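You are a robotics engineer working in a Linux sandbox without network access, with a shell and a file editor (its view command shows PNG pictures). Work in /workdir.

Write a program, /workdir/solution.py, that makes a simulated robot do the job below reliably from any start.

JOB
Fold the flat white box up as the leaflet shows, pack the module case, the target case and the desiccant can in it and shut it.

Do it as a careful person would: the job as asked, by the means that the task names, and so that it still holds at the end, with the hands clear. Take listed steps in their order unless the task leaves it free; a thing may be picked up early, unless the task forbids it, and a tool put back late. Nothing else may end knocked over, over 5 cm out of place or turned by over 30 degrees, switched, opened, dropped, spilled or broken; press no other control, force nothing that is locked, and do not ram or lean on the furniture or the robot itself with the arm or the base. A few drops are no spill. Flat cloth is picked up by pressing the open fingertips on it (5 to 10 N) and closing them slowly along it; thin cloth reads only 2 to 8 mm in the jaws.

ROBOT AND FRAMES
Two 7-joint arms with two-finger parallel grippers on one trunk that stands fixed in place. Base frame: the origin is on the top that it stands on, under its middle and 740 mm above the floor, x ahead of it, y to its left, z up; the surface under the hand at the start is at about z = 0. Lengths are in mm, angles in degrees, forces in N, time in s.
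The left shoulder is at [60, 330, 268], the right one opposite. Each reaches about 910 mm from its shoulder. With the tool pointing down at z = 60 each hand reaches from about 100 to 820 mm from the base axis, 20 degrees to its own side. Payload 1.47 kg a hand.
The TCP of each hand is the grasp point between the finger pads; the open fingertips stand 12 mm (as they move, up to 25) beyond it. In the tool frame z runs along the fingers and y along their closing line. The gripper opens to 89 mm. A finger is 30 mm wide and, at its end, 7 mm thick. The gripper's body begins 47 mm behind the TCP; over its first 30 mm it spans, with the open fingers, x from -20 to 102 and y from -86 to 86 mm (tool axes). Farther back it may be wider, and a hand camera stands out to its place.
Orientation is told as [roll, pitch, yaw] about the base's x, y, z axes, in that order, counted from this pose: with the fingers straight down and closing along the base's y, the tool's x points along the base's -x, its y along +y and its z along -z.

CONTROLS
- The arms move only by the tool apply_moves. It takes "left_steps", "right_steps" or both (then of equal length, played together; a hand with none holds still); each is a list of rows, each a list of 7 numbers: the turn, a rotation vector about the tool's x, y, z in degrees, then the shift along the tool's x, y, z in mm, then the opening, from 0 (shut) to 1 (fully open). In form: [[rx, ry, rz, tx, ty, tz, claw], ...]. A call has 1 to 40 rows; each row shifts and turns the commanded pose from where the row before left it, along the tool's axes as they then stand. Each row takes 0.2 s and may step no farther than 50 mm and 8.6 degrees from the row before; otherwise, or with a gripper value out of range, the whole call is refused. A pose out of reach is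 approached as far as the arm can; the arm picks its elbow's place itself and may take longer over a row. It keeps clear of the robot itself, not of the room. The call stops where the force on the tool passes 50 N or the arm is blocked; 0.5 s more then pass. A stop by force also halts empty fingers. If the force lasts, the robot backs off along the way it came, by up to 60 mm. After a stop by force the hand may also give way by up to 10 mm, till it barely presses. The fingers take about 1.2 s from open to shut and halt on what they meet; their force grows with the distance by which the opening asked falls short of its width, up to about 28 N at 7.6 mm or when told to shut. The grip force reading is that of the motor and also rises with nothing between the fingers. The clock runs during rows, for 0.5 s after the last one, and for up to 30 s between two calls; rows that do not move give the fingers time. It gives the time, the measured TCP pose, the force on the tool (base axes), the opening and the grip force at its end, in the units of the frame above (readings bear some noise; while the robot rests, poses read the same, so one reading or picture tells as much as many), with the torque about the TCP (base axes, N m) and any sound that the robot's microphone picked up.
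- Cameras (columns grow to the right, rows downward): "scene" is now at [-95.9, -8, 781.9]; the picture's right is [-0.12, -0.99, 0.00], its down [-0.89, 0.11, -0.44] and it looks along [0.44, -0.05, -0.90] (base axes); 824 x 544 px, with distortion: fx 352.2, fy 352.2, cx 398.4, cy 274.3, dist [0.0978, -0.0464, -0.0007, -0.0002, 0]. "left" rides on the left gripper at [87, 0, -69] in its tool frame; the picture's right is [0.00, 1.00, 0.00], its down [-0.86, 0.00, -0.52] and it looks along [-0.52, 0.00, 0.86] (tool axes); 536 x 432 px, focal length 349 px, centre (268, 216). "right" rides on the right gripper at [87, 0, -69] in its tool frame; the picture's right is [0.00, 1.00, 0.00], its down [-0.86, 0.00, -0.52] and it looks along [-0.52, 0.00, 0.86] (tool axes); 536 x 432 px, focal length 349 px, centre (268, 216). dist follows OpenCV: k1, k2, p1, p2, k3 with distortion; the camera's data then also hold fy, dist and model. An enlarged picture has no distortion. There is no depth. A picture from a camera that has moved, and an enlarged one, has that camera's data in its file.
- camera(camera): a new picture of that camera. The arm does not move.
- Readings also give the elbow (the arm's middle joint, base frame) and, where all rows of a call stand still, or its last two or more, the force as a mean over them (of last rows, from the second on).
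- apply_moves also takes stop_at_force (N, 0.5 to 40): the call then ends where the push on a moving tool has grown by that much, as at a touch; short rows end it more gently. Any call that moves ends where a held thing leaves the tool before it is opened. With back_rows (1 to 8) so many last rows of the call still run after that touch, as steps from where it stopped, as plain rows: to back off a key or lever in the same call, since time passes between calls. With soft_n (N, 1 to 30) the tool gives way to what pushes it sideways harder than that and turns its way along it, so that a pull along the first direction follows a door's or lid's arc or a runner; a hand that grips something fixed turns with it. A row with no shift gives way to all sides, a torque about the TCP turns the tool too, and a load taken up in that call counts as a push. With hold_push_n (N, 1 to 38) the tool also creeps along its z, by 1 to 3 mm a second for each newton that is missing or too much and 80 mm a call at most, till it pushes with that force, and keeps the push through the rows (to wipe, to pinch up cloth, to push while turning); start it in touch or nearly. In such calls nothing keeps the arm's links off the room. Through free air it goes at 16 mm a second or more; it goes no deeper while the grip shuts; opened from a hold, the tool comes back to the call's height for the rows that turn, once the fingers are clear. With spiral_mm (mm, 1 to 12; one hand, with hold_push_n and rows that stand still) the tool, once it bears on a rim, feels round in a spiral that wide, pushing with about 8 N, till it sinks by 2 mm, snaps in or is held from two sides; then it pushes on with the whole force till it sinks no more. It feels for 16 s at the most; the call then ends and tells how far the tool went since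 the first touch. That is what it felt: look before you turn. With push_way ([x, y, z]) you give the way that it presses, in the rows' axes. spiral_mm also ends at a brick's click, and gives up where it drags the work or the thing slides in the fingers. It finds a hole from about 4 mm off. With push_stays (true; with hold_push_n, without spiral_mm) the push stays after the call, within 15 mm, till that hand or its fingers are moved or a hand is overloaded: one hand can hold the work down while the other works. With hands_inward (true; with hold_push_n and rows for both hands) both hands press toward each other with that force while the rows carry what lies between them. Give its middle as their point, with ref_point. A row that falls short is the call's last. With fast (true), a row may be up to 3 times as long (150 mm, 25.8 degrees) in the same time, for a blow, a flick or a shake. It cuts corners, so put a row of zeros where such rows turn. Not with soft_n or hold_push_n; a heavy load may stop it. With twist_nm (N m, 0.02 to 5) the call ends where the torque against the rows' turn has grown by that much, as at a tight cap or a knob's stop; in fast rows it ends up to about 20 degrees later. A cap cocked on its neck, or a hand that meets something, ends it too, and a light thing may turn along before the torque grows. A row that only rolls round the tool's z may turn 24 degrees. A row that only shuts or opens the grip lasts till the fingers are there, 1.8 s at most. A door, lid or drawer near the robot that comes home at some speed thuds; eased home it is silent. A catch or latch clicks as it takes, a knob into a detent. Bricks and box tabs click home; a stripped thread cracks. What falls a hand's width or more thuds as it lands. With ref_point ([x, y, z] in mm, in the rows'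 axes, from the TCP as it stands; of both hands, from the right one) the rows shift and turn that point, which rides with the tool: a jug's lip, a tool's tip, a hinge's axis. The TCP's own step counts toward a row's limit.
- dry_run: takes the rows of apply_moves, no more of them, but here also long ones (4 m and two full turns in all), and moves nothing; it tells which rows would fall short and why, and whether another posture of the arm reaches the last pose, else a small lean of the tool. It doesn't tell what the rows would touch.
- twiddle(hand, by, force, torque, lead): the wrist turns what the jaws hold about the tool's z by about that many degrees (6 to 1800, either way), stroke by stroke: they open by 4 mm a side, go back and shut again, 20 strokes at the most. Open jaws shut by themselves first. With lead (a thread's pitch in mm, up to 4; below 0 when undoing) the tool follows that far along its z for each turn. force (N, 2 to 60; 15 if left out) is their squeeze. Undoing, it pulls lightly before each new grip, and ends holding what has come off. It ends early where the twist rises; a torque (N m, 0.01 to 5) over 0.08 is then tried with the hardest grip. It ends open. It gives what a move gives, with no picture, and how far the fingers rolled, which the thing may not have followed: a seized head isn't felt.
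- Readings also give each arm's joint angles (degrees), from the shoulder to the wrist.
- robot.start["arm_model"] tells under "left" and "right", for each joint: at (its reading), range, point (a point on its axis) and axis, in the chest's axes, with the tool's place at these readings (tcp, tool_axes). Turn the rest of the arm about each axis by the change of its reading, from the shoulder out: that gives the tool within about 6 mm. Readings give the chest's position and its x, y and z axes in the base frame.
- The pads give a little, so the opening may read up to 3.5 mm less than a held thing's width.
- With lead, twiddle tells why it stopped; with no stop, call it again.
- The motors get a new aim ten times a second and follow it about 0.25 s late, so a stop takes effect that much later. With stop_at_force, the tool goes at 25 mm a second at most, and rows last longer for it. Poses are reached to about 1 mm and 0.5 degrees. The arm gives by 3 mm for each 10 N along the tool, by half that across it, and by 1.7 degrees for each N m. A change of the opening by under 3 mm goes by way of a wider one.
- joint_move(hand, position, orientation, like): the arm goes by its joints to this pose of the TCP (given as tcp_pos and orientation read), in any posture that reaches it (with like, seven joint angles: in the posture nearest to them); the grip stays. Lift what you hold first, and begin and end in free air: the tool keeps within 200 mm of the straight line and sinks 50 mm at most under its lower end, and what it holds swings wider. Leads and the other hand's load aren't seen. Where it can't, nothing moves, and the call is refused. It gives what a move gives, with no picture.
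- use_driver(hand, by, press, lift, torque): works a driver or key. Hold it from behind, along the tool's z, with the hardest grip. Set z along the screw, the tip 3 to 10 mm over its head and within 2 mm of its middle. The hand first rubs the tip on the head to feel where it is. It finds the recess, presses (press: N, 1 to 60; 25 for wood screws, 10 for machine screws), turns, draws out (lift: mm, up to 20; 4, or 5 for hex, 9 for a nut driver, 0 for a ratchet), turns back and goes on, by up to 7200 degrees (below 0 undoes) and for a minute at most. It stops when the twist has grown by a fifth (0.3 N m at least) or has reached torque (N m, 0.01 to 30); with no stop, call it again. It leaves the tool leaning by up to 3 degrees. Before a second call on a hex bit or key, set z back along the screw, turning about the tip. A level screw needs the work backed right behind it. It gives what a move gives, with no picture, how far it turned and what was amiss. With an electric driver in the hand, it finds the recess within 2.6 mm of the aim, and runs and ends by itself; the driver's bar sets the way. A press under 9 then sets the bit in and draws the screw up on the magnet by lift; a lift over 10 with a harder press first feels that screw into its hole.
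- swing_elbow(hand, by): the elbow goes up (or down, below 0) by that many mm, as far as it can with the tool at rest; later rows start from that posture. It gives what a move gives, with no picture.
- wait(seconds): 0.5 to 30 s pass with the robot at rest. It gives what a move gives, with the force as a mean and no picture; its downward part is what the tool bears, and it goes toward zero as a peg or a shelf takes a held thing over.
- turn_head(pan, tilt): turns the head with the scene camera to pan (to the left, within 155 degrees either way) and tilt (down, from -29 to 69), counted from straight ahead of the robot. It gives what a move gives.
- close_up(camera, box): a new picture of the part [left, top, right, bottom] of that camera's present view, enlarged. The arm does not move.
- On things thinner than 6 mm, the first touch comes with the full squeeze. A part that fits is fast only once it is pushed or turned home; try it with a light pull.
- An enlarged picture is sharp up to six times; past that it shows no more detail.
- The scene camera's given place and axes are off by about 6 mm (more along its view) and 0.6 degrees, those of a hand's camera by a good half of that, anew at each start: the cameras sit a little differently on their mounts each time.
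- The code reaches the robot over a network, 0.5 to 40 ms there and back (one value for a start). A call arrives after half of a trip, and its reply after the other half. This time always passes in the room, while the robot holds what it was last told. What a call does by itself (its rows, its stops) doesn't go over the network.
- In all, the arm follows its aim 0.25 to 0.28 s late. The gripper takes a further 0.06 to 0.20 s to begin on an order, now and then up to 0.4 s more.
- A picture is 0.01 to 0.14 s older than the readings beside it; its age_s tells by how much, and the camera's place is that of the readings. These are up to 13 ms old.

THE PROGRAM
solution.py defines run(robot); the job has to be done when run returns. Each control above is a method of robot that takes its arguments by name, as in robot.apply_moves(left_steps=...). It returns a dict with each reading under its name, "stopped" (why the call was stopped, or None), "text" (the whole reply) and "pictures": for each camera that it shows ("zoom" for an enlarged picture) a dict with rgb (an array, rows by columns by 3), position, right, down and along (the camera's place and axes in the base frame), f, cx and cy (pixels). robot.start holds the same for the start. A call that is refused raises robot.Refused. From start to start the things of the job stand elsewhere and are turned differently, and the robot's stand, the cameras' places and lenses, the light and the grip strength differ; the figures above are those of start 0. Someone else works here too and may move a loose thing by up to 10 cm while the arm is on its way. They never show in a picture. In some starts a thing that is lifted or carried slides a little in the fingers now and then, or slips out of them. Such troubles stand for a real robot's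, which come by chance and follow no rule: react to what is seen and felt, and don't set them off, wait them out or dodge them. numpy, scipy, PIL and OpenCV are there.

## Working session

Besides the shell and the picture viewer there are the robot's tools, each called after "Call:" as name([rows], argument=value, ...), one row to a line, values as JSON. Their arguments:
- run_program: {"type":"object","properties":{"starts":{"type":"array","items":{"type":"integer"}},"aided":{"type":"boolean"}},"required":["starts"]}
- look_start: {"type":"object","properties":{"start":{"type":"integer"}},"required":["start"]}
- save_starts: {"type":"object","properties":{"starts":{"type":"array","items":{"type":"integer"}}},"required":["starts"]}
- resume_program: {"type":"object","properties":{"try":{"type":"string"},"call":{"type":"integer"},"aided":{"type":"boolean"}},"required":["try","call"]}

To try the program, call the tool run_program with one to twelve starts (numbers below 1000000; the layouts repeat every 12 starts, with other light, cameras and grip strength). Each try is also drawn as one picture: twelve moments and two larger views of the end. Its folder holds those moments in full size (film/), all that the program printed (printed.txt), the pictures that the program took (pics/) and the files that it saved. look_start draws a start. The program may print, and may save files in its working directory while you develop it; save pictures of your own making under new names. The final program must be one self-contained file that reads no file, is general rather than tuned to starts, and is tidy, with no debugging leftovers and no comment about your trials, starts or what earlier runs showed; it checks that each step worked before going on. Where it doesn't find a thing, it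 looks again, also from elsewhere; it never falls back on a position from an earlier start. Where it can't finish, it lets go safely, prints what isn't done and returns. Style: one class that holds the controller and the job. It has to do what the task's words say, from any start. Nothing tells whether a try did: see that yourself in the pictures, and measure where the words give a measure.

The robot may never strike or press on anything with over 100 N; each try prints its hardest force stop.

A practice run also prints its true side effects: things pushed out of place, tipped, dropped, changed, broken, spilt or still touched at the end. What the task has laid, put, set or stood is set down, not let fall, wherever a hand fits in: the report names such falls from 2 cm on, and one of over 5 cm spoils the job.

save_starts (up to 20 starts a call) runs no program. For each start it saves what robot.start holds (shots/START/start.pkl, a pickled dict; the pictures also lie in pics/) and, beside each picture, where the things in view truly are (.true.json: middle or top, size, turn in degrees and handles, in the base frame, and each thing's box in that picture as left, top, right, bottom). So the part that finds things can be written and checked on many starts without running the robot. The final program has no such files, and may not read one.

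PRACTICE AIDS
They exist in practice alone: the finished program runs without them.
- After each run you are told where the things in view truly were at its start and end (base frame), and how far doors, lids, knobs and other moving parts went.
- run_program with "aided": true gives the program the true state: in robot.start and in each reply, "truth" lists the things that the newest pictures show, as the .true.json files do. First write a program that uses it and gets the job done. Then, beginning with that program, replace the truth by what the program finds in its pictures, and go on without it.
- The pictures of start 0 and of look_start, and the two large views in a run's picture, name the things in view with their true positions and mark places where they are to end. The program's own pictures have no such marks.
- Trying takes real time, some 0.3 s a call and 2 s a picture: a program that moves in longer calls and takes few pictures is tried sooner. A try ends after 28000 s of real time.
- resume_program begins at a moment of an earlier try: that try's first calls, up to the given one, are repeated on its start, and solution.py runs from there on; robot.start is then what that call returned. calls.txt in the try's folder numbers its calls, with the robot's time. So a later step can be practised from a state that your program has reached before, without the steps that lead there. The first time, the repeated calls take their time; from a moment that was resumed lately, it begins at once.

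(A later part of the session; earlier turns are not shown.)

```bash
cd /workdir && wc -l p*.py && cat p0_head.py p1_motion.py
```

```text
  163 p0_head.py
  174 p1_motion.py
  222 p2_see.py
  332 p3_fold.py
  257 p4_rest.py
  174 p5_pack.py
   72 p6_shut.py
   56 p7_run.py
    7 pp.py
 1457 total
import re
from contextlib import suppress
from itertools import product

import cv2
import numpy as np
from scipy import ndimage
from scipy.optimize import least_squares
from scipy.spatial.distance import cdist
from scipy.spatial.transform import Rotation

HANDS = ("left", "right")
TRIES = 3
DOWN = np.diag([-1.0, 1.0, -1.0])
UP = np.array([0.0, 0.0, 1.0])
OPEN = 89.0
WRIST = 247.0
TWIST = {"left": 24.0, "right": 0.0}
MAST = np.array([(45, 0, 70)] + [(0, 0, z) for z in range(0, 600, 25)])

# The fingers (mm)
PLATE = 6.1
BAR = 12.7
BAR_START = 8.0
HALF_FINGER = 15.5

# The blank (mm); a runs across it and b from its front to its lid, both from the middle of the floor
CARD = 3.2
SIDE = 86.6
END = 81.6
WALL = 39.1
EAR = 78.3
WING = 82.5
LID = 152.8
LID_TOP = 222.2
LID_PLANE = 87.0
RIM = WALL + CARD / 2
FRONT_EDGE = [(0, -164), (30, -164), (30, -167), (65, -167), (65, -164), (81, -164), (83.5, -127.8)]
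SIDE_EDGE = [(89.6, -128.2), (113.5, -128.2), (123.7, -108), (123.7, -78.3), (125.7, -78.3), (125.7, 78.3),
             (123.7, 78.3), (123.7, 104), (113.5, 124), (90, 124)]
LID_EDGE = [(90, 128.6), (95.3, 132.4), (101, 139), (106.7, 147.7), (113.3, 160.5), (113.3, 254.5), (83.7, 266),
            (82.5, 273.4), (77.5, 273.4), (66, 303.8), (0, 303.8)]
TRAY_EDGE = [(0, -84), (88.8, -84), (88.8, 78)]

# The ways of a fingertip that lifts a side and the inner wall: (out from the crease, up, push on the edge)
SIDE_LIFT = [(39.1, 2.5, 19), (38.1, 8.5, 19), (35.1, 17, 19), (30.8, 23.5, 18), (23, 28, 17), (13.7, 34, 16),
             (3.4, 37, 15)]
ROLL_LIFT = [(43, 1.5, 14), (42, 11, 14), (40, 19, 13), (37.5, 25, 12), (31, 32.5, 9.5), (23.3, 37, 8), (14.5, 39.5, 7)]
ROLL_PUSH = [(47, 2), (44, 7), (39, 13), (31, 17), (22, 13), (14, 6.5), (6, 7), (0, 8.5), (-8, 10.5)]

# The things to pack: their size, the size of their label or lid, and their place (a, b) in the box (mm)
THINGS = {"module case": dict(size=(104, 52, 20), face=(89.5, 37.5), home=(-38, 5)),
          "target case": dict(size=(70, 48, 22), face=(57, 34.5), home=(36, -19)),
          "desiccant can": dict(size=(29, 29, 26), face=(29, 27.5), home=(36, 45))}

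# Places (mm)
WORK = (245.0, 15.0)
LID_SHIFT = (12.0, -85.0)
PACKING = (255.0, 0.0)
ASIDE = (350.0, 370.0, 340.0)
PARK = {"left": ((320.0, 330.0, 180.0), 245), "right": ((320.0, -220.0, 180.0), 110)}
SURVEY = [(370, 150, 340, 180, -8), (370, -110, 340, 180, -8), (400, -380, 340, 180, -8), (480, -160, 340, 180, -22),
          (480, -440, 340, 180, -22), (330, -540, 340, 180, 0), (400, -250, 340, 270, 0), (400, -450, 340, 90, 0)]
CELL = 2.0
TABLE = np.dstack(np.meshgrid(np.arange(-200, 700, CELL), np.arange(-800, 600, CELL), indexing="ij"))


class Failure(Exception):
    """A step did not work and could not be put right."""


def vec(*values):
    return np.array(values, float)


def turn(axis, degrees):
    return Rotation.from_euler(axis, degrees, degrees=True).as_matrix()


def unit(degrees):
    return vec(np.cos(np.radians(degrees)), np.sin(np.radians(degrees)))


def heading(v):
    return np.degrees(np.arctan2(v[1], v[0]))


def tip_length(width):
    """How far the fingertips stand beyond the TCP at this opening."""
    return np.sqrt(55.0 ** 2 - (width / 2 - 9.0) ** 2) - 29.8


def tool(yaw, lean_a=0.0, lean_b=0.0):
    """Axes of a tool that points down, its wrist leaning toward +a and +b by these angles."""
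    return turn("y", lean_a) @ turn("x", -lean_b) @ turn("z", yaw) @ DOWN


def raised(points, z):
    """Points of the table's plane, lifted to this height."""
    return np.concatenate([points, np.broadcast_to(z, points.shape[:-1])[..., None]], axis=-1)


def placed(points, pose):
    """Points of a thing's own plane, for the thing at this (x, y, yaw)."""
    return np.asarray(points) @ turn("z", pose[2])[:2, :2].T + pose[:2]


def along_edges(*edges):
    """Points and outward normals along these (corners, side), where side -1 mirrors the corners."""
    points, normals = [], []
    for corners, side in edges:
        for start, end in zip(np.array(corners), np.array(corners[1:])):
            length = np.linalg.norm(end - start)
            way = (end - start) / length
            for step in np.arange(3, length - 2.9, 3):
                points.append((start + step * way) * (side, 1))
                normals.append((side * way[1], -way[0]))
    return np.array(points), np.array(normals)


def both(corners):
    return (corners, 1), (corners, -1)


def cells(points):
    """The indices of the table's cells under these points."""
    index = np.clip(np.rint((points - TABLE[0, 0]) / CELL), 0, np.array(TABLE.shape[:2]) - 1).astype(int)
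    return index[..., 0], index[..., 1]


def distance_to(taken):
    """For each cell of the table, how far the nearest taken one is; below zero inside of them."""
    return CELL * (ndimage.distance_transform_edt(~taken) - ndimage.distance_transform_edt(taken))


def covered(corners):
    """The cells of the table under this polygon."""
    polygon = np.int32(np.column_stack(cells(corners)[::-1]))
    return cv2.fillPoly(np.zeros(TABLE.shape[:2], np.uint8), [polygon], 1) > 0


def rectangle(length, width):
    return np.array([(1, 1), (-1, 1), (-1, -1), (1, -1)]) * (length / 2, width / 2)


class BoxPacker:
    def __init__(self, robot):
        self.robot = robot
        self.state = robot.start
        self.models = robot.start["arm_model"]
        self.chest = vec(*robot.start["chest position"])
        self.bias = {h: np.zeros(3) for h in HANDS}
        self.mount = {h: np.zeros(6) for h in HANDS}
        self.aim = {h: self.pose(h) + (min(OPEN, self.state[h + "_width"]),) for h in HANDS}
        self.holder = self.load = None
        self.box = None
        self.flat_sides, self.flat_wings = [1, -1], [1, -1]
        self.flat_front = True
        self.tray = False
        self.things, self.placed = {}, set()
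        self.wall = np.inf
        self.work = self.taken = self.leaflet = None

    # ---------------------------------------------------------------- motion

    def call(self, name, **args):
        reply = getattr(self.robot, name)(**args)
        if "left_tcp_pos" in reply:
            self.state = reply
        return reply

    def pose(self, hand):
        return self.bias[hand] + self.state[hand + "_tcp_pos"], turn("xyz", self.state[hand + "_orientation"]) @ DOWN

    def force(self, hand):
        return vec(*self.state[hand + "_force"])

    def move_both(self, paths, step=25.0, angle=8.0, laden=False, **options):
        """Leads each hand through its waypoints (place, axes, opening), in step with the other."""
        tracks = {h: [self.aim[h]] for h in paths}
        for goals in zip(*paths.values()):
            starts = [tracks[h][-1] for h in paths]
            turns = [Rotation.from_matrix(s[1].T @ g[1]).as_rotvec() for s, g in zip(starts, goals)]
            count = max(max(np.linalg.norm(g[0] - s[0]) / step, np.degrees(np.linalg.norm(t)) / angle)
                        for s, g, t in zip(starts, goals, turns))
            count = max(1, int(np.ceil(count - 1e-6)))
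            for hand, s, g, t in zip(paths, starts, goals, turns):
                tracks[hand] += [(s[0] + k * (g[0] - s[0]), s[1] @ Rotation.from_rotvec(k * t).as_matrix(),
                                  s[2] + k * (g[2] - s[2])) for k in np.arange(1, count + 1) / count]
        for first in range(0, len(next(iter(tracks.values()))) - 1, 40):
            parts = {h: track[first:first + 41] for h, track in tracks.items()}
            rows = {h + "_steps": [self.row(a, b) for a, b in zip(part, part[1:])] for h, part in parts.items()}
            reply = self.call("apply_moves", **rows, **options)
            self.aim.update({h: part[-1] for h, part in parts.items()})
            if reply["stopped"] or "as far as the arm can" in reply["text"]:
                self.settle(*paths)
                stop = re.search(r"row (\d+).*left the tool", reply["stopped"] or "")
                if stop and not laden:
                    rest = {h: track[first + int(stop[1]):] for h, track in tracks.items()}
                    return self.move_both(rest, step, angle, **options)
                return reply["stopped"] or "the arm fell short"
        return None

    def settle(self, *hands):
        """Takes the measured pose as the one that the next rows start from."""
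        self.aim.update({h: self.pose(h) + self.aim[h][2:] for h in hands})

    @staticmethod
    def row(start, goal):
        spin = Rotation.from_matrix(start[1].T @ goal[1]).as_rotvec(degrees=True)
        return [float(x) for x in (*spin, *(start[1].T @ (goal[0] - start[0])), np.clip(goal[2] / OPEN, 0, 1))]

    def move(self, hand, *waypoints, **options):
        stopped = self.move_both({hand: waypoints}, **options)
        if stopped:
            raise Failure(f"the {hand} hand was held up: {stopped}")

    def feel(self, hand, waypoint, force=2.0, step=1.0):
        """Moves toward the waypoint till the hand touches something, and tells whether it did."""
        return bool(self.move_both({hand: [waypoint]}, step, stop_at_force=force))

    def grip(self, hand, width):
        return self.move(hand, self.aim[hand][:2] + (width,))

    def shifted(self, hand, shift):
        place, axes, width = self.aim[hand]
        return place + shift, axes, width

    def shoulder(self, hand):
        return self.chest + self.models[hand]["point"][0]

    def chain(self, hand, joints):
        """The TCP, the tool's axes, and a point and the axis of each joint, at these joint angles."""
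        model = self.models[hand]
        spin, shift, points, axes = np.eye(3), self.chest, [], []
        for point, axis, angle in zip(np.array(model["point"]), np.array(model["axis"]), joints - vec(*model["at"])):
            points.append(spin @ point + shift)
            axes.append(spin @ axis)
            step = Rotation.from_rotvec(axis * angle, degrees=True).as_matrix()
            shift, spin = shift + spin @ (point - step @ point), spin @ step
        return spin @ model["tcp"] + shift, spin @ np.transpose(model["tool_axes"]), np.array(points), np.array(axes)

    def posture(self, hand, place, axes):
        """Joint angles that give this pose with the elbow upright."""
        sign, twist = np.sign(self.models[hand]["axis"][0][2]), TWIST[hand]
        joints = vec(sign * heading(place - WRIST * axes[:, 2] - self.shoulder(hand)) - twist, -10, twist, 120, 0, 70, 0)
        joints[6] = sign * heading(self.chain(hand, joints)[1].T @ axes[:, 0])
        for _ in range(40):
            tcp, now, points, hinges = self.chain(hand, joints)
            error = np.r_[place - tcp, 300 * Rotation.from_matrix(axes @ now.T).as_rotvec()]
            jacobian = np.vstack([np.cross(hinges, tcp - points).T, 300 * hinges.T])
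            jacobian[:, 2] = 0
            step = np.degrees(jacobian.T @ np.linalg.solve(jacobian @ jacobian.T + 100 * np.eye(6), error))
            joints += step * 20 / max(20, np.abs(step).max())
            if np.abs(step).max() < 0.1:
                break
        joints[6] = (joints[6] + 180) % 360 - 180
        return joints

    def body(self, hand, waypoint):
        """The elbow, and points along the middle of the arm, the hand and its camera, at this waypoint."""
        place, axes, _ = waypoint
        joints = self.chain(hand, self.posture(hand, place, axes))[2]
        spine = [joints[0] * (1, 1, 0), *joints[[0, 3, 5]],
                 *place + np.array([(0, 0, -WRIST), (0, 0, -65), (60, 0, -65)]) @ axes.T]
        return joints[3], np.linspace(spine[:-1], spine[1:], 12).reshape(-1, 3)

    def jump(self, hand, place, axes):
        """Goes by the joints to a pose in free air, ending with the elbow upright."""
        angles = Rotation.from_matrix(axes @ DOWN).as_euler("xyz", degrees=True)
        self.call("joint_move", hand=hand, position=place.tolist(), orientation=angles.tolist(),
                  like=self.posture(hand, place, axes).tolist())
        self.settle(hand)
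        if np.linalg.norm(self.aim[hand][0] - place) > 10:
            raise Failure(f"the {hand} arm could not be brought round")

    def raise_elbow(self, hand):
        """Brings the elbow back up where the moves have twisted the upper arm."""
        joints = vec(*self.state[hand + "_joint angles"])
        if abs(joints[2] - TWIST[hand]) > 20 and abs(joints[2]) > 12:
            goal = self.posture(hand, *self.pose(hand))
            now, wanted = (self.chain(hand, each)[2][3, 2] for each in (joints, goal))
            with suppress(self.robot.Refused):
                self.call("swing_elbow", hand=hand, by=float(wanted - now + 20 * (joints[2] * goal[2] <= 0)))
            self.settle(hand)

    def bearing(self, hand, waypoint):
        """A waypoint's yaw, lean and opening, the yaw counted so that the wrist's stop is never crossed."""
        place, axes, width = waypoint
        lean = Rotation.align_vectors([axes[:, 2]], [-UP])[0]
        stop = heading(place - WRIST * axes[:, 2] - self.shoulder(hand))
        yaw = stop + (heading(-lean.inv().apply(axes[:, 0])) - stop) % 360
        return vec(yaw, *lean.as_rotvec(degrees=True) @ tool(yaw), width)

    def route(self, hand, goal, height):
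        """Waypoints that lead straight to above the goal, no lower than this, and keep off the arm's own base."""
        base, ends = self.shoulder(hand)[:2], (self.aim[hand], goal)
        start, end = (vec(*(w[0][:2] - base), max(w[0][2], height), *self.bearing(hand, w)) for w in ends)
        count = int(max(np.linalg.norm((end - start)[:3]) / 34, np.linalg.norm((end - start)[3:7]) / 7.5)) + 2
        bulge = abs(heading(end) - heading(start)) * np.sin(np.linspace(0, np.pi, count))
        radii = np.minimum(np.linspace(np.hypot(*start[:2]), np.hypot(*end[:2]), count) + bulge / 2, 300)
        return [(vec(*(base + p[:2] * max(1, radius / np.hypot(*p[:2]))), p[2]),
                 tool(p[3]) @ Rotation.from_rotvec(p[4:7], degrees=True).as_matrix(), p[7])
                for p, radius in zip(np.linspace(start, end, count), radii)]

    def off_wall(self, waypoint):
        """How far the hand keeps from the wall behind the table at this waypoint."""
        place, axes, width = waypoint
        half = max(55, 42 + width / 2)
        corners = np.array([(102, 25, -62), (20, half, -50), (-20, half, -50), (-55, 30, -100)])
        return self.wall - place[0] - (np.vstack([corners, corners * (1, -1, 1)]) @ axes[0]).max()

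    def travel(self, hand, goal, height=95.0, **options):
        """Goes to the goal through free air in legs, as the errors of relative steps add up."""
        route = [(w[0] + (min(0, self.off_wall(w)), 0, 0), *w[1:]) for w in self.route(hand, goal, height)]
        legs = len(route) // 7 + 1
        for k in range(legs):
            self.move(hand, *route[k * len(route) // legs:(k + 1) * len(route) // legs], step=37, **options)
            self.settle(hand)
            self.raise_elbow(hand)
        self.move(hand, route[-1], goal, **options)

    def park(self, hand, height=130.0):
        """Brings the hand, open, to where it waits with its camera on the work place."""
        place, yaw = PARK[hand]
        if np.linalg.norm(self.aim[hand][0] - place) > 5:
            self.travel(hand, (vec(*place), tool(yaw), OPEN), height)
            if abs(self.state[hand + "_joint angles"][2] - TWIST[hand]) > 10:
                with suppress(self.robot.Refused):
                    self.jump(hand, vec(*place), tool(yaw))

    def give_way(self):
        """Lifts the left hand clear of all that the right one may have to reach."""
        if self.aim["left"][0][2] < 320:
            self.park("left")
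            self.travel("left", (vec(*ASIDE), tool(PARK["left"][1]), 0.0))
```

```bash
cd /workdir && cat p2_see.py p3_fold.py
```

```text
    # ---------------------------------------------------------------- seeing

    def snapshot(self, hand):
        """A picture from the hand's camera; "green" is above zero on the mat, "cut" on the card's brown edges."""
        picture = self.call("camera", camera=hand)["pictures"][hand]
        rgb = cv2.GaussianBlur(np.float32(picture["rgb"]), (0, 0), 0.7) + 4
        r, g, b = cv2.split(rgb)
        green = np.minimum.reduce([np.log(g * g / (r * b)) - 0.3, 2 * np.log(g / np.maximum(r, b)) - 0.16, g / 42 - 1])
        level = np.median(g[green > 0]) if (green > 0).mean() > 0.02 else 0.7 * np.median(g)
        cut = cv2.morphologyEx(np.log(r / b), cv2.MORPH_TOPHAT, np.ones((11, 11)))
        return dict(hand=hand, rgb=rgb, green=green, cut=cut, light=rgb.min(2) / level, eye=vec(*picture["position"]),
                    axes=np.column_stack([picture[key] for key in ("right", "down", "along")]),
                    f=picture["f"], centre=vec(picture["cx"], picture["cy"]) - 0.5)

    def look_from(self, x, y, z, yaw=180, lean=0, hand="right"):
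        self.travel(hand, (vec(x, y, z), tool(yaw, lean), OPEN))
        return self.snapshot(hand)

    def camera(self, view):
        mount = self.mount[view["hand"]]
        return (view["eye"] + self.bias[view["hand"]] + view["axes"] @ mount[:3],
                view["axes"] @ Rotation.from_rotvec(mount[3:], degrees=True).as_matrix())

    def project(self, view, points):
        eye, axes = self.camera(view)
        local = (points - eye) @ axes
        return view["centre"] + view["f"] * local[..., :2] / np.maximum(local[..., 2:], 1)

    def cast(self, view, pixels, z):
        """Where the rays through these pixels meet the level z."""
        eye, axes = self.camera(view)
        rays = raised((pixels - view["centre"]) / view["f"], 1) @ axes.T
        return eye[:2] + rays[:, :2] * ((z - eye[2]) / np.minimum(rays[:, 2], -0.01))[:, None]

    def sample(self, view, layer, points):
        """What a layer of the view holds at these points of the room; zero outside the picture."""
        pixels = np.array(self.project(view, points), np.float32, ndmin=3)
        return cv2.remap(view[layer], pixels, None, cv2.INTER_LINEAR).squeeze()

    def outline(self):
        """Points, normals and the height of those edges of the box that stand out against the mat by now."""
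        if self.tray:
            return *along_edges(*both(TRAY_EDGE)), RIM
        edges = [*both(LID_EDGE), *both(FRONT_EDGE) * self.flat_front, *[(SIDE_EDGE, s) for s in self.flat_sides]]
        return *along_edges(*edges), CARD

    def search_box(self, views):
        """The (x, y, yaw) at which the outline has most card inside it and most mat outside."""
        points, normals, z = self.outline()
        table = raised(TABLE[::2, ::2], z)
        mat = np.any([self.sample(view, "green", table) > 0 for view in views], axis=0)
        light = np.max([self.sample(view, "light", table) for view in views], axis=0)
        card = (light > (0.2 if self.tray else 0.9)) & ~mat
        best = (-np.inf,)
        for yaw in range(-60, 61, 4) if self.tray else range(-180, 180, 4):
            kernel = np.zeros((171, 171), np.float32)
            for out in (-20, -16, -12, -8, -4, 4, 8, 12, 16, 20):
                index = np.rint(placed(points + out * normals, (0, 0, yaw)) / (2 * CELL)).astype(int) + 85
                np.add.at(kernel, tuple(index.T), -np.sign(out))
            score = cv2.filter2D(np.float32(card) - mat, -1, kernel, borderType=cv2.BORDER_CONSTANT)
            best = max(best, (score.max(), *table.reshape(-1, 3)[score.argmax(), :2], yaw))
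        return vec(*best[1:])

    def edge_pixels(self, view, pose, reach):
        """Which of the outline's points the view shows within this reach, at which pixels, and how high they lie.

        Of a wall that faces the camera it is the foot that stands out against the mat."""
        points, normals, z = self.outline()
        eye = (view["eye"][:2] - pose[:2]) @ turn("z", pose[2])[:2, :2]
        z = np.where(((eye - points) * normals).sum(1) > 0, CARD, z)
        steps = np.linspace(-reach, reach, 41)
        across = raised(placed(points[:, None] + steps[:, None] * normals[:, None], pose), z[:, None])
        card = 2 - np.tanh(8 * self.sample(view, "green", across)) if self.tray else self.sample(view, "light", across)
        inside, outside = (self.sample(view, "green", raised(placed(points + out * normals, pose), z)) > 0
                           for out in (-reach, reach + 3))
        seen = outside & ~inside & (card[:, 0] > 1.25 * card[:, -1])
        drop = card[:, :-2] - card[:, 2:]
        weights = np.maximum(drop - 0.6 * drop.max(1, keepdims=True), 1e-9)
        out = (weights @ steps[1:-1] / weights.sum(1))[:, None]
        return seen, self.project(view, raised(placed(points + out * normals, pose), z))[seen], z[seen]

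    def fit_box(self, views, pose, calibrate=False):
        """Fits the outline to the views, and with it the camera's seat on the hand if asked to.

        Gives the pose and the share of the outline that was seen to agree with it."""
        points, normals, _ = self.outline()
        hand = views[0]["hand"]

        def gaps(values):
            if calibrate:
                self.mount[hand] = values[3:].copy()
            corners, ways = placed(points, values[:3]), placed(normals, (0, 0, values[2]))
            return np.concatenate([((self.cast(view, pixels, z) - corners[seen]) * ways[seen]).sum(1)
                                   for view, (seen, pixels, z) in zip(views, found)]
                                  + [(values[:3] - pose) / 100, self.mount[hand] / (4, 4, 4, 0.4, 0.4, 0.4)])

        values = np.r_[pose, self.mount[hand] if calibrate else ()]
        for reach in (14, 8, 5, 4):
            found = [self.edge_pixels(view, values[:3], reach) for view in views]
            values = least_squares(gaps, values, loss="soft_l1", f_scale=reach / 10).x
        seen = np.concatenate([np.flatnonzero(each[0]) for each in found])
        return values[:3], len(set(seen[np.abs(gaps(values)[:len(seen)]) < 2])) / len(points)

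    def above_box(self, ahead, aside):
        """A place for a look, so far from the middle of the box, that is clear of the mast and the leaflet."""
        return np.clip(placed((0, 0 if self.tray else 60), self.box) + (ahead, aside), (230, -130), (330, 160))

    def locate(self):
        """Finds the box anew, from above where it last was or else from elsewhere, and gives that view."""
        if self.box[1] > 60:
            self.give_way()
        for elsewhere in SURVEY[:3]:
            spot = self.above_box(55, 0)
            view = self.look_from(*spot, 300)
            pose, share = self.fit_box([view], self.search_box([view]))
            self.note(f"located {pose} {share:.2f}")
            if share < 0.5:
                self.give_way()
                pose = self.search_box([view, self.look_from(*elsewhere)])
            self.box = pose
            if share >= 0.5 and np.linalg.norm(self.above_box(55, 0) - spot) < 30:
                return view
            self.give_way()
        raise Failure("the box was not found")

    def calibrate(self, hand, views):
        """Finds how the hand's camera sits from these and more views of the blank, and gives the blank's pose."""
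        for ahead, aside, yaw in ((20, 60, 270), (55, 40, 180), (55, -90, 180), (20, -70, 100)):
            views.append(self.look_from(*self.above_box(ahead, aside), 210, yaw, hand=hand))
        pose, share = self.fit_box(views, self.box, calibrate=True)
        self.note(f"calibrated {hand} {pose} {share:.2f} {self.mount[hand]}")
        if share < 0.6 or np.abs(self.mount[hand]).max() > 20:
            self.mount[hand] = np.zeros(6)
            raise Failure(f"the {hand} camera's views of the blank do not agree")
        return pose

    def check_in_place(self):
        """Makes sure that no camera sees the mat where the box is meant to be."""
        points, normals, z = self.outline()
        inside = raised(placed(points - 5 * normals, self.box), z)
        for hand in HANDS:
            if self.mount[hand].any() and (self.sample(self.snapshot(hand), "green", inside) > 0).sum() > 8:
                raise Failure("the box has shifted")

    def shows_mat(self, view, start, end):
        """Whether the view has the mat behind this line of the box's frame."""
        points = np.linspace(start, end, 15) @ self.axes.T + (*self.box[:2], 0)
        return np.mean(self.sample(view, "green", points) > 0) > 0.6

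    def spot(self, view, name, floor=0.0):
        """The (x, y, yaw) of the thing, if the view shows all of its label or lid."""
        height, face = floor + THINGS[name]["size"][2], THINGS[name]["face"]
        r, g, b = cv2.split(view["rgb"])
        can = name == "desiccant can"
        mask = (r > 1.45 * g) & (g > b) if can else (view["light"] > 0.85) & (b < 1.15 * r) & (view["green"] < 0)
        for contour in cv2.findContours(np.uint8(mask), cv2.RETR_LIST, cv2.CHAIN_APPROX_NONE)[0]:
            if cv2.contourArea(contour, oriented=True) > -100:
                continue
            points = np.float32(self.cast(view, contour[:, 0], height))
            middle, size, yaw = cv2.minAreaRect(points)
            if not np.allclose(sorted(size, reverse=True), face, rtol=0.05, atol=2.5):
                continue
            pose = vec(*middle, yaw + 90 * (size[0] < size[1]))
            corners = placed(rectangle(face[0] + 7, face[1] + 7), pose)
            border = raised(np.linspace(corners, np.roll(corners, 1, axis=0), 8), height)
            red, _, blue = np.median(self.sample(view, "rgb", border), axis=(0, 1))
            dark = np.median(self.sample(view, "light", border)) < 0.5
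            filled = cv2.contourArea(cv2.convexHull(points)) / np.prod(size)
            if 0.74 < filled < 0.87 if can else filled > 0.92 and (dark if name == "module case" else blue > 1.25 * red):
                return pose
        return None

    def spot_in(self, views, name):
        """The thing's pose in the nearest of the views that show it."""
        found = [(view, self.spot(view, name)) for view in views]
        found = [(np.linalg.norm(pose[:2] - view["eye"][:2]), *pose) for view, pose in found if pose is not None]
        return vec(*min(found)[1:]) if found else None

    def footprint(self, name, margin=0.0):
        length, width, _ = THINGS[name]["size"]
        return covered(placed(rectangle(length + 2 * margin, width + 2 * margin), self.things[name]))

    def chart(self, views):
        """Notes which cells of the table are taken by the leaflet and by whatever else has to stay as it is."""
        mat, thin = np.zeros((2, *TABLE.shape[:2]), bool)
        for view in views:
            dark = view["light"] < 0.72 * cv2.morphologyEx(view["light"], cv2.MORPH_CLOSE, np.ones((9, 9)))
            amid_mat = cv2.blur(np.float32(view["green"] > 0), (21, 21)) > 0.7
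            view["thin"] = cv2.dilate(np.float32(dark & amid_mat), None)
            mat |= self.sample(view, "green", raised(TABLE, 0)) > 0.05
            thin |= self.sample(view, "thin", raised(TABLE, 1)) > 0.5
        x, y = TABLE.transpose(2, 0, 1)
        mat = ndimage.binary_opening(mat, iterations=2)
        self.wall = x[mat.sum(1) > 0.3 * mat.sum(1).max()].max() + 2 * CELL
        half = np.array(FRONT_EDGE + SIDE_EDGE + LID_EDGE)
        blank = distance_to(covered(placed(np.vstack([half, half[::-1] * (-1, 1)]), self.box))) < 12
        loose = np.any([blank] + [self.footprint(name, 20) for name in self.things], axis=0)
        self.taken = (thin | ~mat) & ~loose & (x > 150) & ((y < 300) | (x > 330))
        on_mat = covered(cv2.convexHull(np.float32(TABLE[mat]))[:, 0])
        self.leaflet = distance_to(distance_to(distance_to(self.taken & on_mat) < -50) < 60)

    def room(self, but=None):
        """For each cell of the table, how far it is from all that lies there but the box and this thing."""
        return distance_to(np.any([self.taken] + [self.footprint(n) for n in self.things if n != but], axis=0))

    def survey(self):
        """Looks the table over for the blank, the three things and the free room."""
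        for hand, place, axes in (("left", ASIDE, tool(PARK["left"][1])), ("right", (400, -380, 340), tool(180))):
            self.move(hand, self.shifted(hand, UP * max(0, 330 - self.aim[hand][0][2]))[:2] + (0.0,))
            self.jump(hand, vec(*place), axes)
        views = [self.look_from(*spot) for spot in SURVEY[4::-1]]
        self.box, _ = self.fit_box(views, self.search_box(views))
        self.box = self.calibrate("right", views)
        for spot in SURVEY[5:]:
            if any(self.spot_in(views, name) is None for name in THINGS):
                views.append(self.look_from(*spot))
        self.things = {name: self.spot_in(views, name) for name in THINGS}
        for name, pose in self.things.items():
            if pose is None:
                raise Failure(f"the {name} was not found")
        self.chart(views)

    # ---------------------------------------------------------------- the box's frame

    @property
    def axes(self):
        return turn("z", self.box[2])

    def at(self, a, b, z, axes, width=0.0, point=(0.0, 0.0)):
        """The waypoint that puts this point of the fingertips' plane at (a, b, z) of the box."""
        place = vec(a, b, z) - axes @ vec(*point, tip_length(width))
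        return vec(*self.box[:2], 0) + self.axes @ place, self.axes @ axes, width

    def where(self, hand):
        """Where the middle between the fingertips is now, in the box's frame."""
        place, axes = self.pose(hand)
        return (place + axes[:, 2] * tip_length(self.state[hand + "_width"]) - vec(*self.box[:2], 0)) @ self.axes

    def pin(self, hand, a, b, axes, push, height=85.0, brace=0.0):
        """Holds the box's floor down with shut fingers."""
        self.travel(hand, self.at(a, b, height - 30, axes), height)
        self.check_in_place()
        self.move(hand, self.at(a, b, CARD + 12, axes), step=15)
        self.move(hand, self.at(a, b, CARD, axes), step=3)
        self.press(hand, push, brace)
        self.check_in_place()

    def press(self, hand, push, brace=0.0):
        """Strains the arm, by and by, till it pushes down with this force and sideways with this share of it."""
        self.holder, gain, last = hand, vec(0.25, 0.25, 0.22), 0
        seen = []
        for _ in range(14):
            excess = self.force(hand) - push * (UP - brace)
            seen.append(round(self.force(hand)[2]))
            if -3 < excess[2] < 6 and np.abs(excess[:2]).max() < 4:
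                break
            gain, last = np.where(excess * last < -9, gain / 2, gain), excess
            self.move_both({hand: [self.shifted(hand, np.clip(gain * excess, -2.3, 2.3))] * 3}, 1.2)
        self.note(f"pin {_} {seen}", hand)
        if self.force(hand)[2] < 0.7 * push:
            raise Failure("the box could not be held down")
< truncated lines 262-270 >
        self.move(hand, (place, axes, width), (place + 12 * UP, axes, width), step=6)
        self.settle(hand)

    # ---------------------------------------------------------------- folding flat panels

    def edge_spot(self, crease, outward, yaw):
        """A function (out, z) that gives the waypoint with a finger's back that far out from the crease."""
        def spot(out, z):
            return self.at(*(crease + (out + PLATE) * outward), z, tool(yaw))
        return spot

    def resistance(self, hand, spot):
        """How hard the hand is pushed away from the crease."""
        return self.force(hand) @ (spot(1, 0)[0] - spot(0, 0)[0])

    def meet_edge(self, hand, spot, reach, push):
        """Slides a finger over the mat till it presses on a panel's edge with this force.

        Gives how far out the finger is then aimed and how far the arm gives for each newton, or None if the finger
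        slipped over the edge."""
        self.move(hand, spot(reach + 5, 20), spot(reach + 5, 6), step=8)
        self.move(hand, spot(reach + 5, 0), step=3)
        out = reach - 1
        for _ in range(8):
            self.move(hand, *[self.aim[hand]] * 2, *[spot(out, 0)] * 3, step=1, hold_push_n=2.5)
            (place, axes), aim, force = self.pose(hand), self.aim[hand], self.resistance(hand, spot)
            given = np.linalg.norm((place - aim[0] + tip_length(0) * (axes - aim[1])[:, 2])[:2])
            give = np.clip(given / max(force, 1), 0.25, 0.8)
            self.note(f"squeeze {out - reach:.1f} {given:.1f} {force:.1f}", hand, self.holder)
            if self.where(hand)[2] > 1.7 and force < 0.3 * push:
                break
            out -= np.clip(give * (push - force), -5, 5)
            if abs(push - force) < 2.5:
                return out, give
        return None

    def lift_panel(self, hand, spot, path):
        """Takes a flat panel up by friction on its edge, through these (out, z, push), as far as that holds."""
        reach, _, push = path[0]
        self.travel(hand, spot(reach + 5, 20), 75)
        touch = self.meet_edge(hand, spot, reach, push)
        if touch:
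            out, give = touch
            self.move(hand, *[spot(out + x - reach + give * (push - force), z) for x, z, force in path], step=3)
            self.note("lifted", hand, self.holder)
        self.move(hand, spot(reach + 8, 0.9 * reach), step=8)
        self.settle(hand)
        self.note("rest", hand)

    @staticmethod
    def on_panel(angle, reach, margin=8.0):
        """Where the fingertip has to be (out from the crease, up from it) for its back to bend a panel so far."""
        along, normal = unit(angle), unit(angle - 90)
        step = vec(BAR - PLATE, -BAR_START)
        if angle < 90:
            place = reach * along + step - (0, margin)
        else:
            place = (reach - margin) * along + step + normal * max(0.0, -normal @ step)
        return place + normal * (CARD / 2 - vec(3.0, 1.5))

    def push_over(self, hand, spot, top, seconds):
        """Bends a wall that stands off the table on to this angle for a while, and tells whether it was felt."""
        self.move(hand, spot(WALL + 8, 20), spot(WALL + 6, 1.5), step=10)
        arc = [self.on_panel(angle, WALL) for angle in np.linspace(20, top, 9)]
        arc = [spot(out, max(1.0, z + CARD / 2)) for out, z in arc]
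        self.move(hand, *arc, step=4)
        self.note("bent", *HANDS)
        felt = np.linalg.norm(self.force(hand)) > 3
        if felt:
            self.dwell(seconds)
        self.move(hand, *arc[:2:-1], step=6)
        self.note("after", hand)
        return felt

    # ---------------------------------------------------------------- the sides and their ears

    def stance(self, sides):
        """Chooses which of the sides to raise, the hands' roles and their places, for the most room all round."""
        room, choices = self.room(), []
        for side, (hand, holder), b in product(sides, (HANDS, HANDS[::-1]), (-58, -30, 0, 30, 58)):
            for yaw in (90, 270):
                spot = self.edge_spot(vec(side * SIDE, b), vec(side, 0), yaw)
                ends = [self.margin(hand, spot(out, 35)) for out in (-20, WALL + 7)]
                lifter = np.vstack([body for _, body in ends])
                gap = min(ends[0][0], ends[1][0], 3 * room[cells(spot(WALL + 7 + BAR, 0)[0][:2])] + 15)
                for pin_yaw, lean in product((0, 90, 180, 270), (-20, -10, 0, 10, 20)) if gap > -20 else ():
                    pin = -64 * side, b, tool(pin_yaw, -5 * side, lean)
                    margin, body = self.margin(holder, self.at(*pin[:2], 35, pin[2]))
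                    score = min(gap, margin, cdist(body, lifter).min() - 110, 30) - 0.2 * abs(lean) - 0.02 * abs(b)
                    choices.append((score, side, hand, spot, holder, pin, (yaw, pin_yaw, lean, b, gap, margin)))
        if not choices:
            raise Failure("there is no room to get at the sides")
        best = max(choices, key=lambda choice: choice[0])
        self.note(f"stance {best[0]:.0f} side {best[1]} lifter {best[2]} {np.array(best[6])}")
        return best[1:6]

    def margin(self, hand, waypoint):
        """How much room the arm has to spare at this waypoint, and points along it."""
        place, axes, _ = waypoint
        elbow, body = self.body(hand, waypoint)
        wrist = place - WRIST * axes[:, 2] - self.shoulder(hand)
        from_stop = 180 - abs(self.bearing(hand, waypoint)[0] - heading(wrist) - 180)
        lens = place + axes @ (102, 0, -62)
        return min(440 - elbow[1], np.hypot(*wrist[:2]) - 220, cdist(body, MAST).min() - 75, 2 * from_stop - 15,
                   self.leaflet[cells(lens[:2])] + 0.4 * lens[2]), body

    def raise_side(self, sides):
        side, hand, spot, holder, pin = self.stance(sides)
        height = 45 if len(self.flat_sides) == 2 else 75
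        for each in HANDS[::-1]:
            self.park(each)
        if spot(0, 0)[0][0] < self.box[0]:
            self.travel(hand, spot(WALL + 7, 35), height)
        self.pin(holder, *pin, 29, height, 0.2 * side * self.axes[:, 0])
        for _ in range(TRIES):
            if side in self.flat_sides:
                self.lift_panel(hand, spot, SIDE_LIFT)
            if self.push_over(hand, spot, 141, 10):
                break
        else:
            raise Failure("a side would not come up")
        self.flat_sides = [each for each in self.flat_sides if each != side]
        self.unpin(holder)
        for each in sorted(HANDS, key=lambda h: -self.aim[h][0][0]):
            self.park(each, height if each == holder else 75)

    def plan_slide(self, wrist):
        """Poses that lead the blank to the work place past all else, with room for the wrist over this point of it."""
        places = np.reshape(np.meshgrid(np.arange(80, 330, 10), np.arange(-200, 300, 10)), (2, -1)).T
        points = along_edges(*both(FRONT_EDGE + SIDE_EDGE + LID_EDGE))[0][::2]
        points[:, 0] = np.clip(points[:, 0], *[side * (130 if side in self.flat_sides else 100) for side in (-1, 1)])
        sheet = np.reshape(np.meshgrid(np.arange(-100, 101, 25), np.arange(-150, 301, 25)), (2, -1)).T
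        room, feet = self.room(), [(0, 0)] + [self.shoulder(hand)[:2] for hand in HANDS]
        foot_room = cdist(TABLE.reshape(-1, 2), feet).min(1).reshape(room.shape)
        yaw = (self.box[2] + 90) % 360 - 90
        yaws = np.linspace(yaw, 0, int(max(abs(yaw) / 5, np.linalg.norm(self.box[:2] - self.work[:2]) / 15)) + 3)
        hops, cost, back = cdist(places, places) ** 2, np.sum((places - self.box[:2]) ** 2, axis=1), []
        for yaw in yaws[1:-1]:
            under, hold = cells(places[:, None] + placed(points, (0, 0, yaw))), places + placed(wrist, (0, 0, yaw))
            off_mast, _, off_base = cdist(feet, hold)
            lacks = [14 - room[under].min(1), 105 - off_mast, 85 - hold[:, 0], 250 - off_base]
            overlap = np.maximum(0, 55 - foot_room[cells(places[:, None] + placed(sheet, (0, 0, yaw)))]).sum(1)
            options = cost + 100 * np.sum(np.maximum(0, lacks) ** 2, axis=0) + 10 * overlap + hops
            back.append(options.argmin(1))
            cost = options.min(1)
        index, path = cdist(places, [self.work[:2]]).argmin(), [self.work[:2]]
        for choice in back[::-1]:
            index = choice[index]
            path.append(places[index])
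        path = np.array(path + [self.box[:2]])[::-1]
        path[1:-1] = (path[:-2] + 2 * path[1:-1] + path[2:]) / 4
        return np.column_stack([path, yaws])

    def carry(self):
        """Takes the blank by a standing side and brings it toward the work place, as far as one grip allows."""
        hand = "right"
        side = max({1, -1} - set(self.flat_sides), key=lambda s: s * self.axes[0, 0])
        a, b, lean = side * (SIDE + 2.5), 40, 10 * side
        path = self.plan_slide((a + 4.7 * lean, b))
        path, yaw = (path, 270) if path[0, 2] < 110 else (path[path[:, 2] > 15], 90)
        axes, lifted = tool(yaw, lean), turn("x", 2) @ tool(yaw, lean)
        self.travel(hand, self.at(a + 3 * side, b, 52, axes, 40))
        self.check_in_place()
        if self.feel(hand, self.at(a, b, 18, axes, 40), force=5, step=5):
            raise Failure("the fingers did not go over the side")
        self.move(hand, self.at(a, b, 14, axes))
        self.pinch(hand, CARD, "the side")
        self.move(hand, self.at(a, b, 31, lifted), step=6)
        waypoints = []
        for self.box in path:
            waypoints.append(self.at(a, b, 31, lifted))
        for leg in np.array_split(np.arange(len(path)), len(path) // 10 + 1):
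            self.move(hand, *[waypoints[k] for k in leg], step=10, angle=3, laden=True)
            self.settle(hand)
            self.note("carried", hand)
        self.move(hand, self.at(a, b, 14, axes), step=6)
        self.grip(hand, 30)
        self.move(hand, self.shifted(hand, 50 * UP))

    def pinch(self, hand, thickness, what, within=3.0):
        """Shuts the fingers and makes sure that they hold something of this thickness."""
        self.grip(hand, 0)
        self.note("pinched " + what, hand)
        if not max(1.0, thickness - within) < self.state[hand + "_width"] < thickness + within:
            raise Failure(f"{what} is not between the fingers")

    def astray(self):
        return np.linalg.norm(self.box[:2] - self.work[:2]) > 8 or abs(heading(self.axes[:, 0])) > 3

    def bring_in(self):
        """Sees to it that the blank lies square at the work place, and gives a view of it there."""
        for _ in range(5):
            view = self.locate()
            if not self.astray():
                return view
            self.carry()
        raise Failure("the blank could not be brought to the work place")

    def side_stands(self, view, side):
        a, z = WALL * unit(58) + (SIDE, CARD / 2)
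        return self.shows_mat(view, (side * a, -60, z), (side * a, 60, z))

    def match_hands(self):
        """Has the left hand look at the blank too, so that both hands agree on where it is."""
        for hand in HANDS[::-1]:
            self.park(hand)
        shift = placed((0, 60), self.box) - placed((0, 60), self.calibrate("left", []))
        if np.linalg.norm(shift) > 7:
            self.mount["left"] = np.zeros(6)
            raise Failure("the hands do not agree on where the blank is")
        self.bias["left"][:2] += shift
        self.settle("left")

    def fold_sides(self):
        if len(self.flat_sides) == 2:
            self.raise_side(self.flat_sides)
        for _ in range(4):
            view = self.bring_in()
            if not self.mount["left"].any():
                self.match_hands()
            low = self.flat_sides or [side for side in (1, -1) if not self.side_stands(view, side)]
            if not low:
                return
            self.raise_side(low)
        raise Failure("the sides do not stay up")

    def ear_angle(self, view, side, end):
        """How far the ear is folded in, by where its cut edge shows; 0 if that is not seen."""
        angles = np.arange(0, 130, 2)
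        cos, sin = unit(angles[:, None])
        out, up = np.array([(10, 15, 20, 25, 30, 35, 40), (37, 37, 37, 37, 35.5, 33.5, 31)])
        a, z = np.tensordot(np.column_stack([unit(80), unit(170)]), np.broadcast_arrays(up, out * sin), 1)
        points = np.dstack([side * (a + SIDE), end * (EAR + out * cos), z + CARD / 2])
        scores = self.sample(view, "cut", points @ self.axes.T + (*self.box[:2], 0)).mean(1)
        self.note(f"angle {angles[scores.argmax()]} {scores.max():.2f} {np.median(scores):.2f}")
        return angles[scores.argmax()] if scores.max() > 0.06 else 0

    def fold_ear(self, hand, side, end):
        """Sweeps an ear round with the fingertip ahead and rising, as it jams if it is tipped onto the floor."""
        path = []
        for angle, lean in np.linspace((-30, 9), (146, 0), 10):
            along, normal = vec(-side, end) * unit(90 - angle), vec(side, end) * unit(angle)
            near = tool(180 + 45 * end, np.interp(angle, (-30, 30, 60), (0, -6, 0)), -lean * end)
            axes = tool(180 + 80 * end, *4 * normal) if side > 0 else near
            reach = max(np.array([(HALF_FINGER, PLATE), (8, BAR)]) @ np.abs(normal @ axes[:2, :2]))
            place = vec(side * (SIDE + 2), end * EAR) + 32 * along + (reach + CARD / 2 - 1) * normal
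            path.append(self.at(*place, np.interp(angle, (0, 80, 146), (9, 21, 17)), axes))
        self.travel(hand, path[0], 76)
        if not self.move_both({hand: path}, 5, stop_at_force=7):
            self.note("ear", *HANDS)
            self.dwell(5)
            self.move(hand, *path[:3:-1], step=8)

    def fold_ears(self, end):
        """Folds both ears in at the back (end 1) or at the front (end -1)."""
        hand, holder = HANDS[::end]
        self.hold_blank(holder, 16)
        unfolded = (-1, 1)
        for _ in range(3):
            for side in unfolded:
                self.fold_ear(hand, side, end)
            view = self.look_from(*placed((50, 95 * end), self.box), 190, hand=hand)
            pose, share = self.fit_box([view], self.box)
            self.note(f"refit {pose - self.box} {share:.2f}")
            if share < 0.15:
                raise Failure("the box has shifted")
            self.box = pose
            unfolded = [side for side in (-1, 1) if self.ear_angle(view, side, end) < 65]
            if not unfolded:
                return
        raise Failure("the ears do not stay in")

    def hold_blank(self, hand, push):
        """Has this hand hold the blank down from its own end, while the other one waits."""
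        end = 1 if hand == "left" else -1
        if self.holder == hand:
            return self.press(hand, push)
        if self.holder:
            self.unpin(self.holder)
        elif self.astray():
            self.bring_in()
        self.park(HANDS[::end][1], 80)
        self.pin(hand, self.off_middle(), 25 * end, tool(180, 0, 19 * end), push)
```

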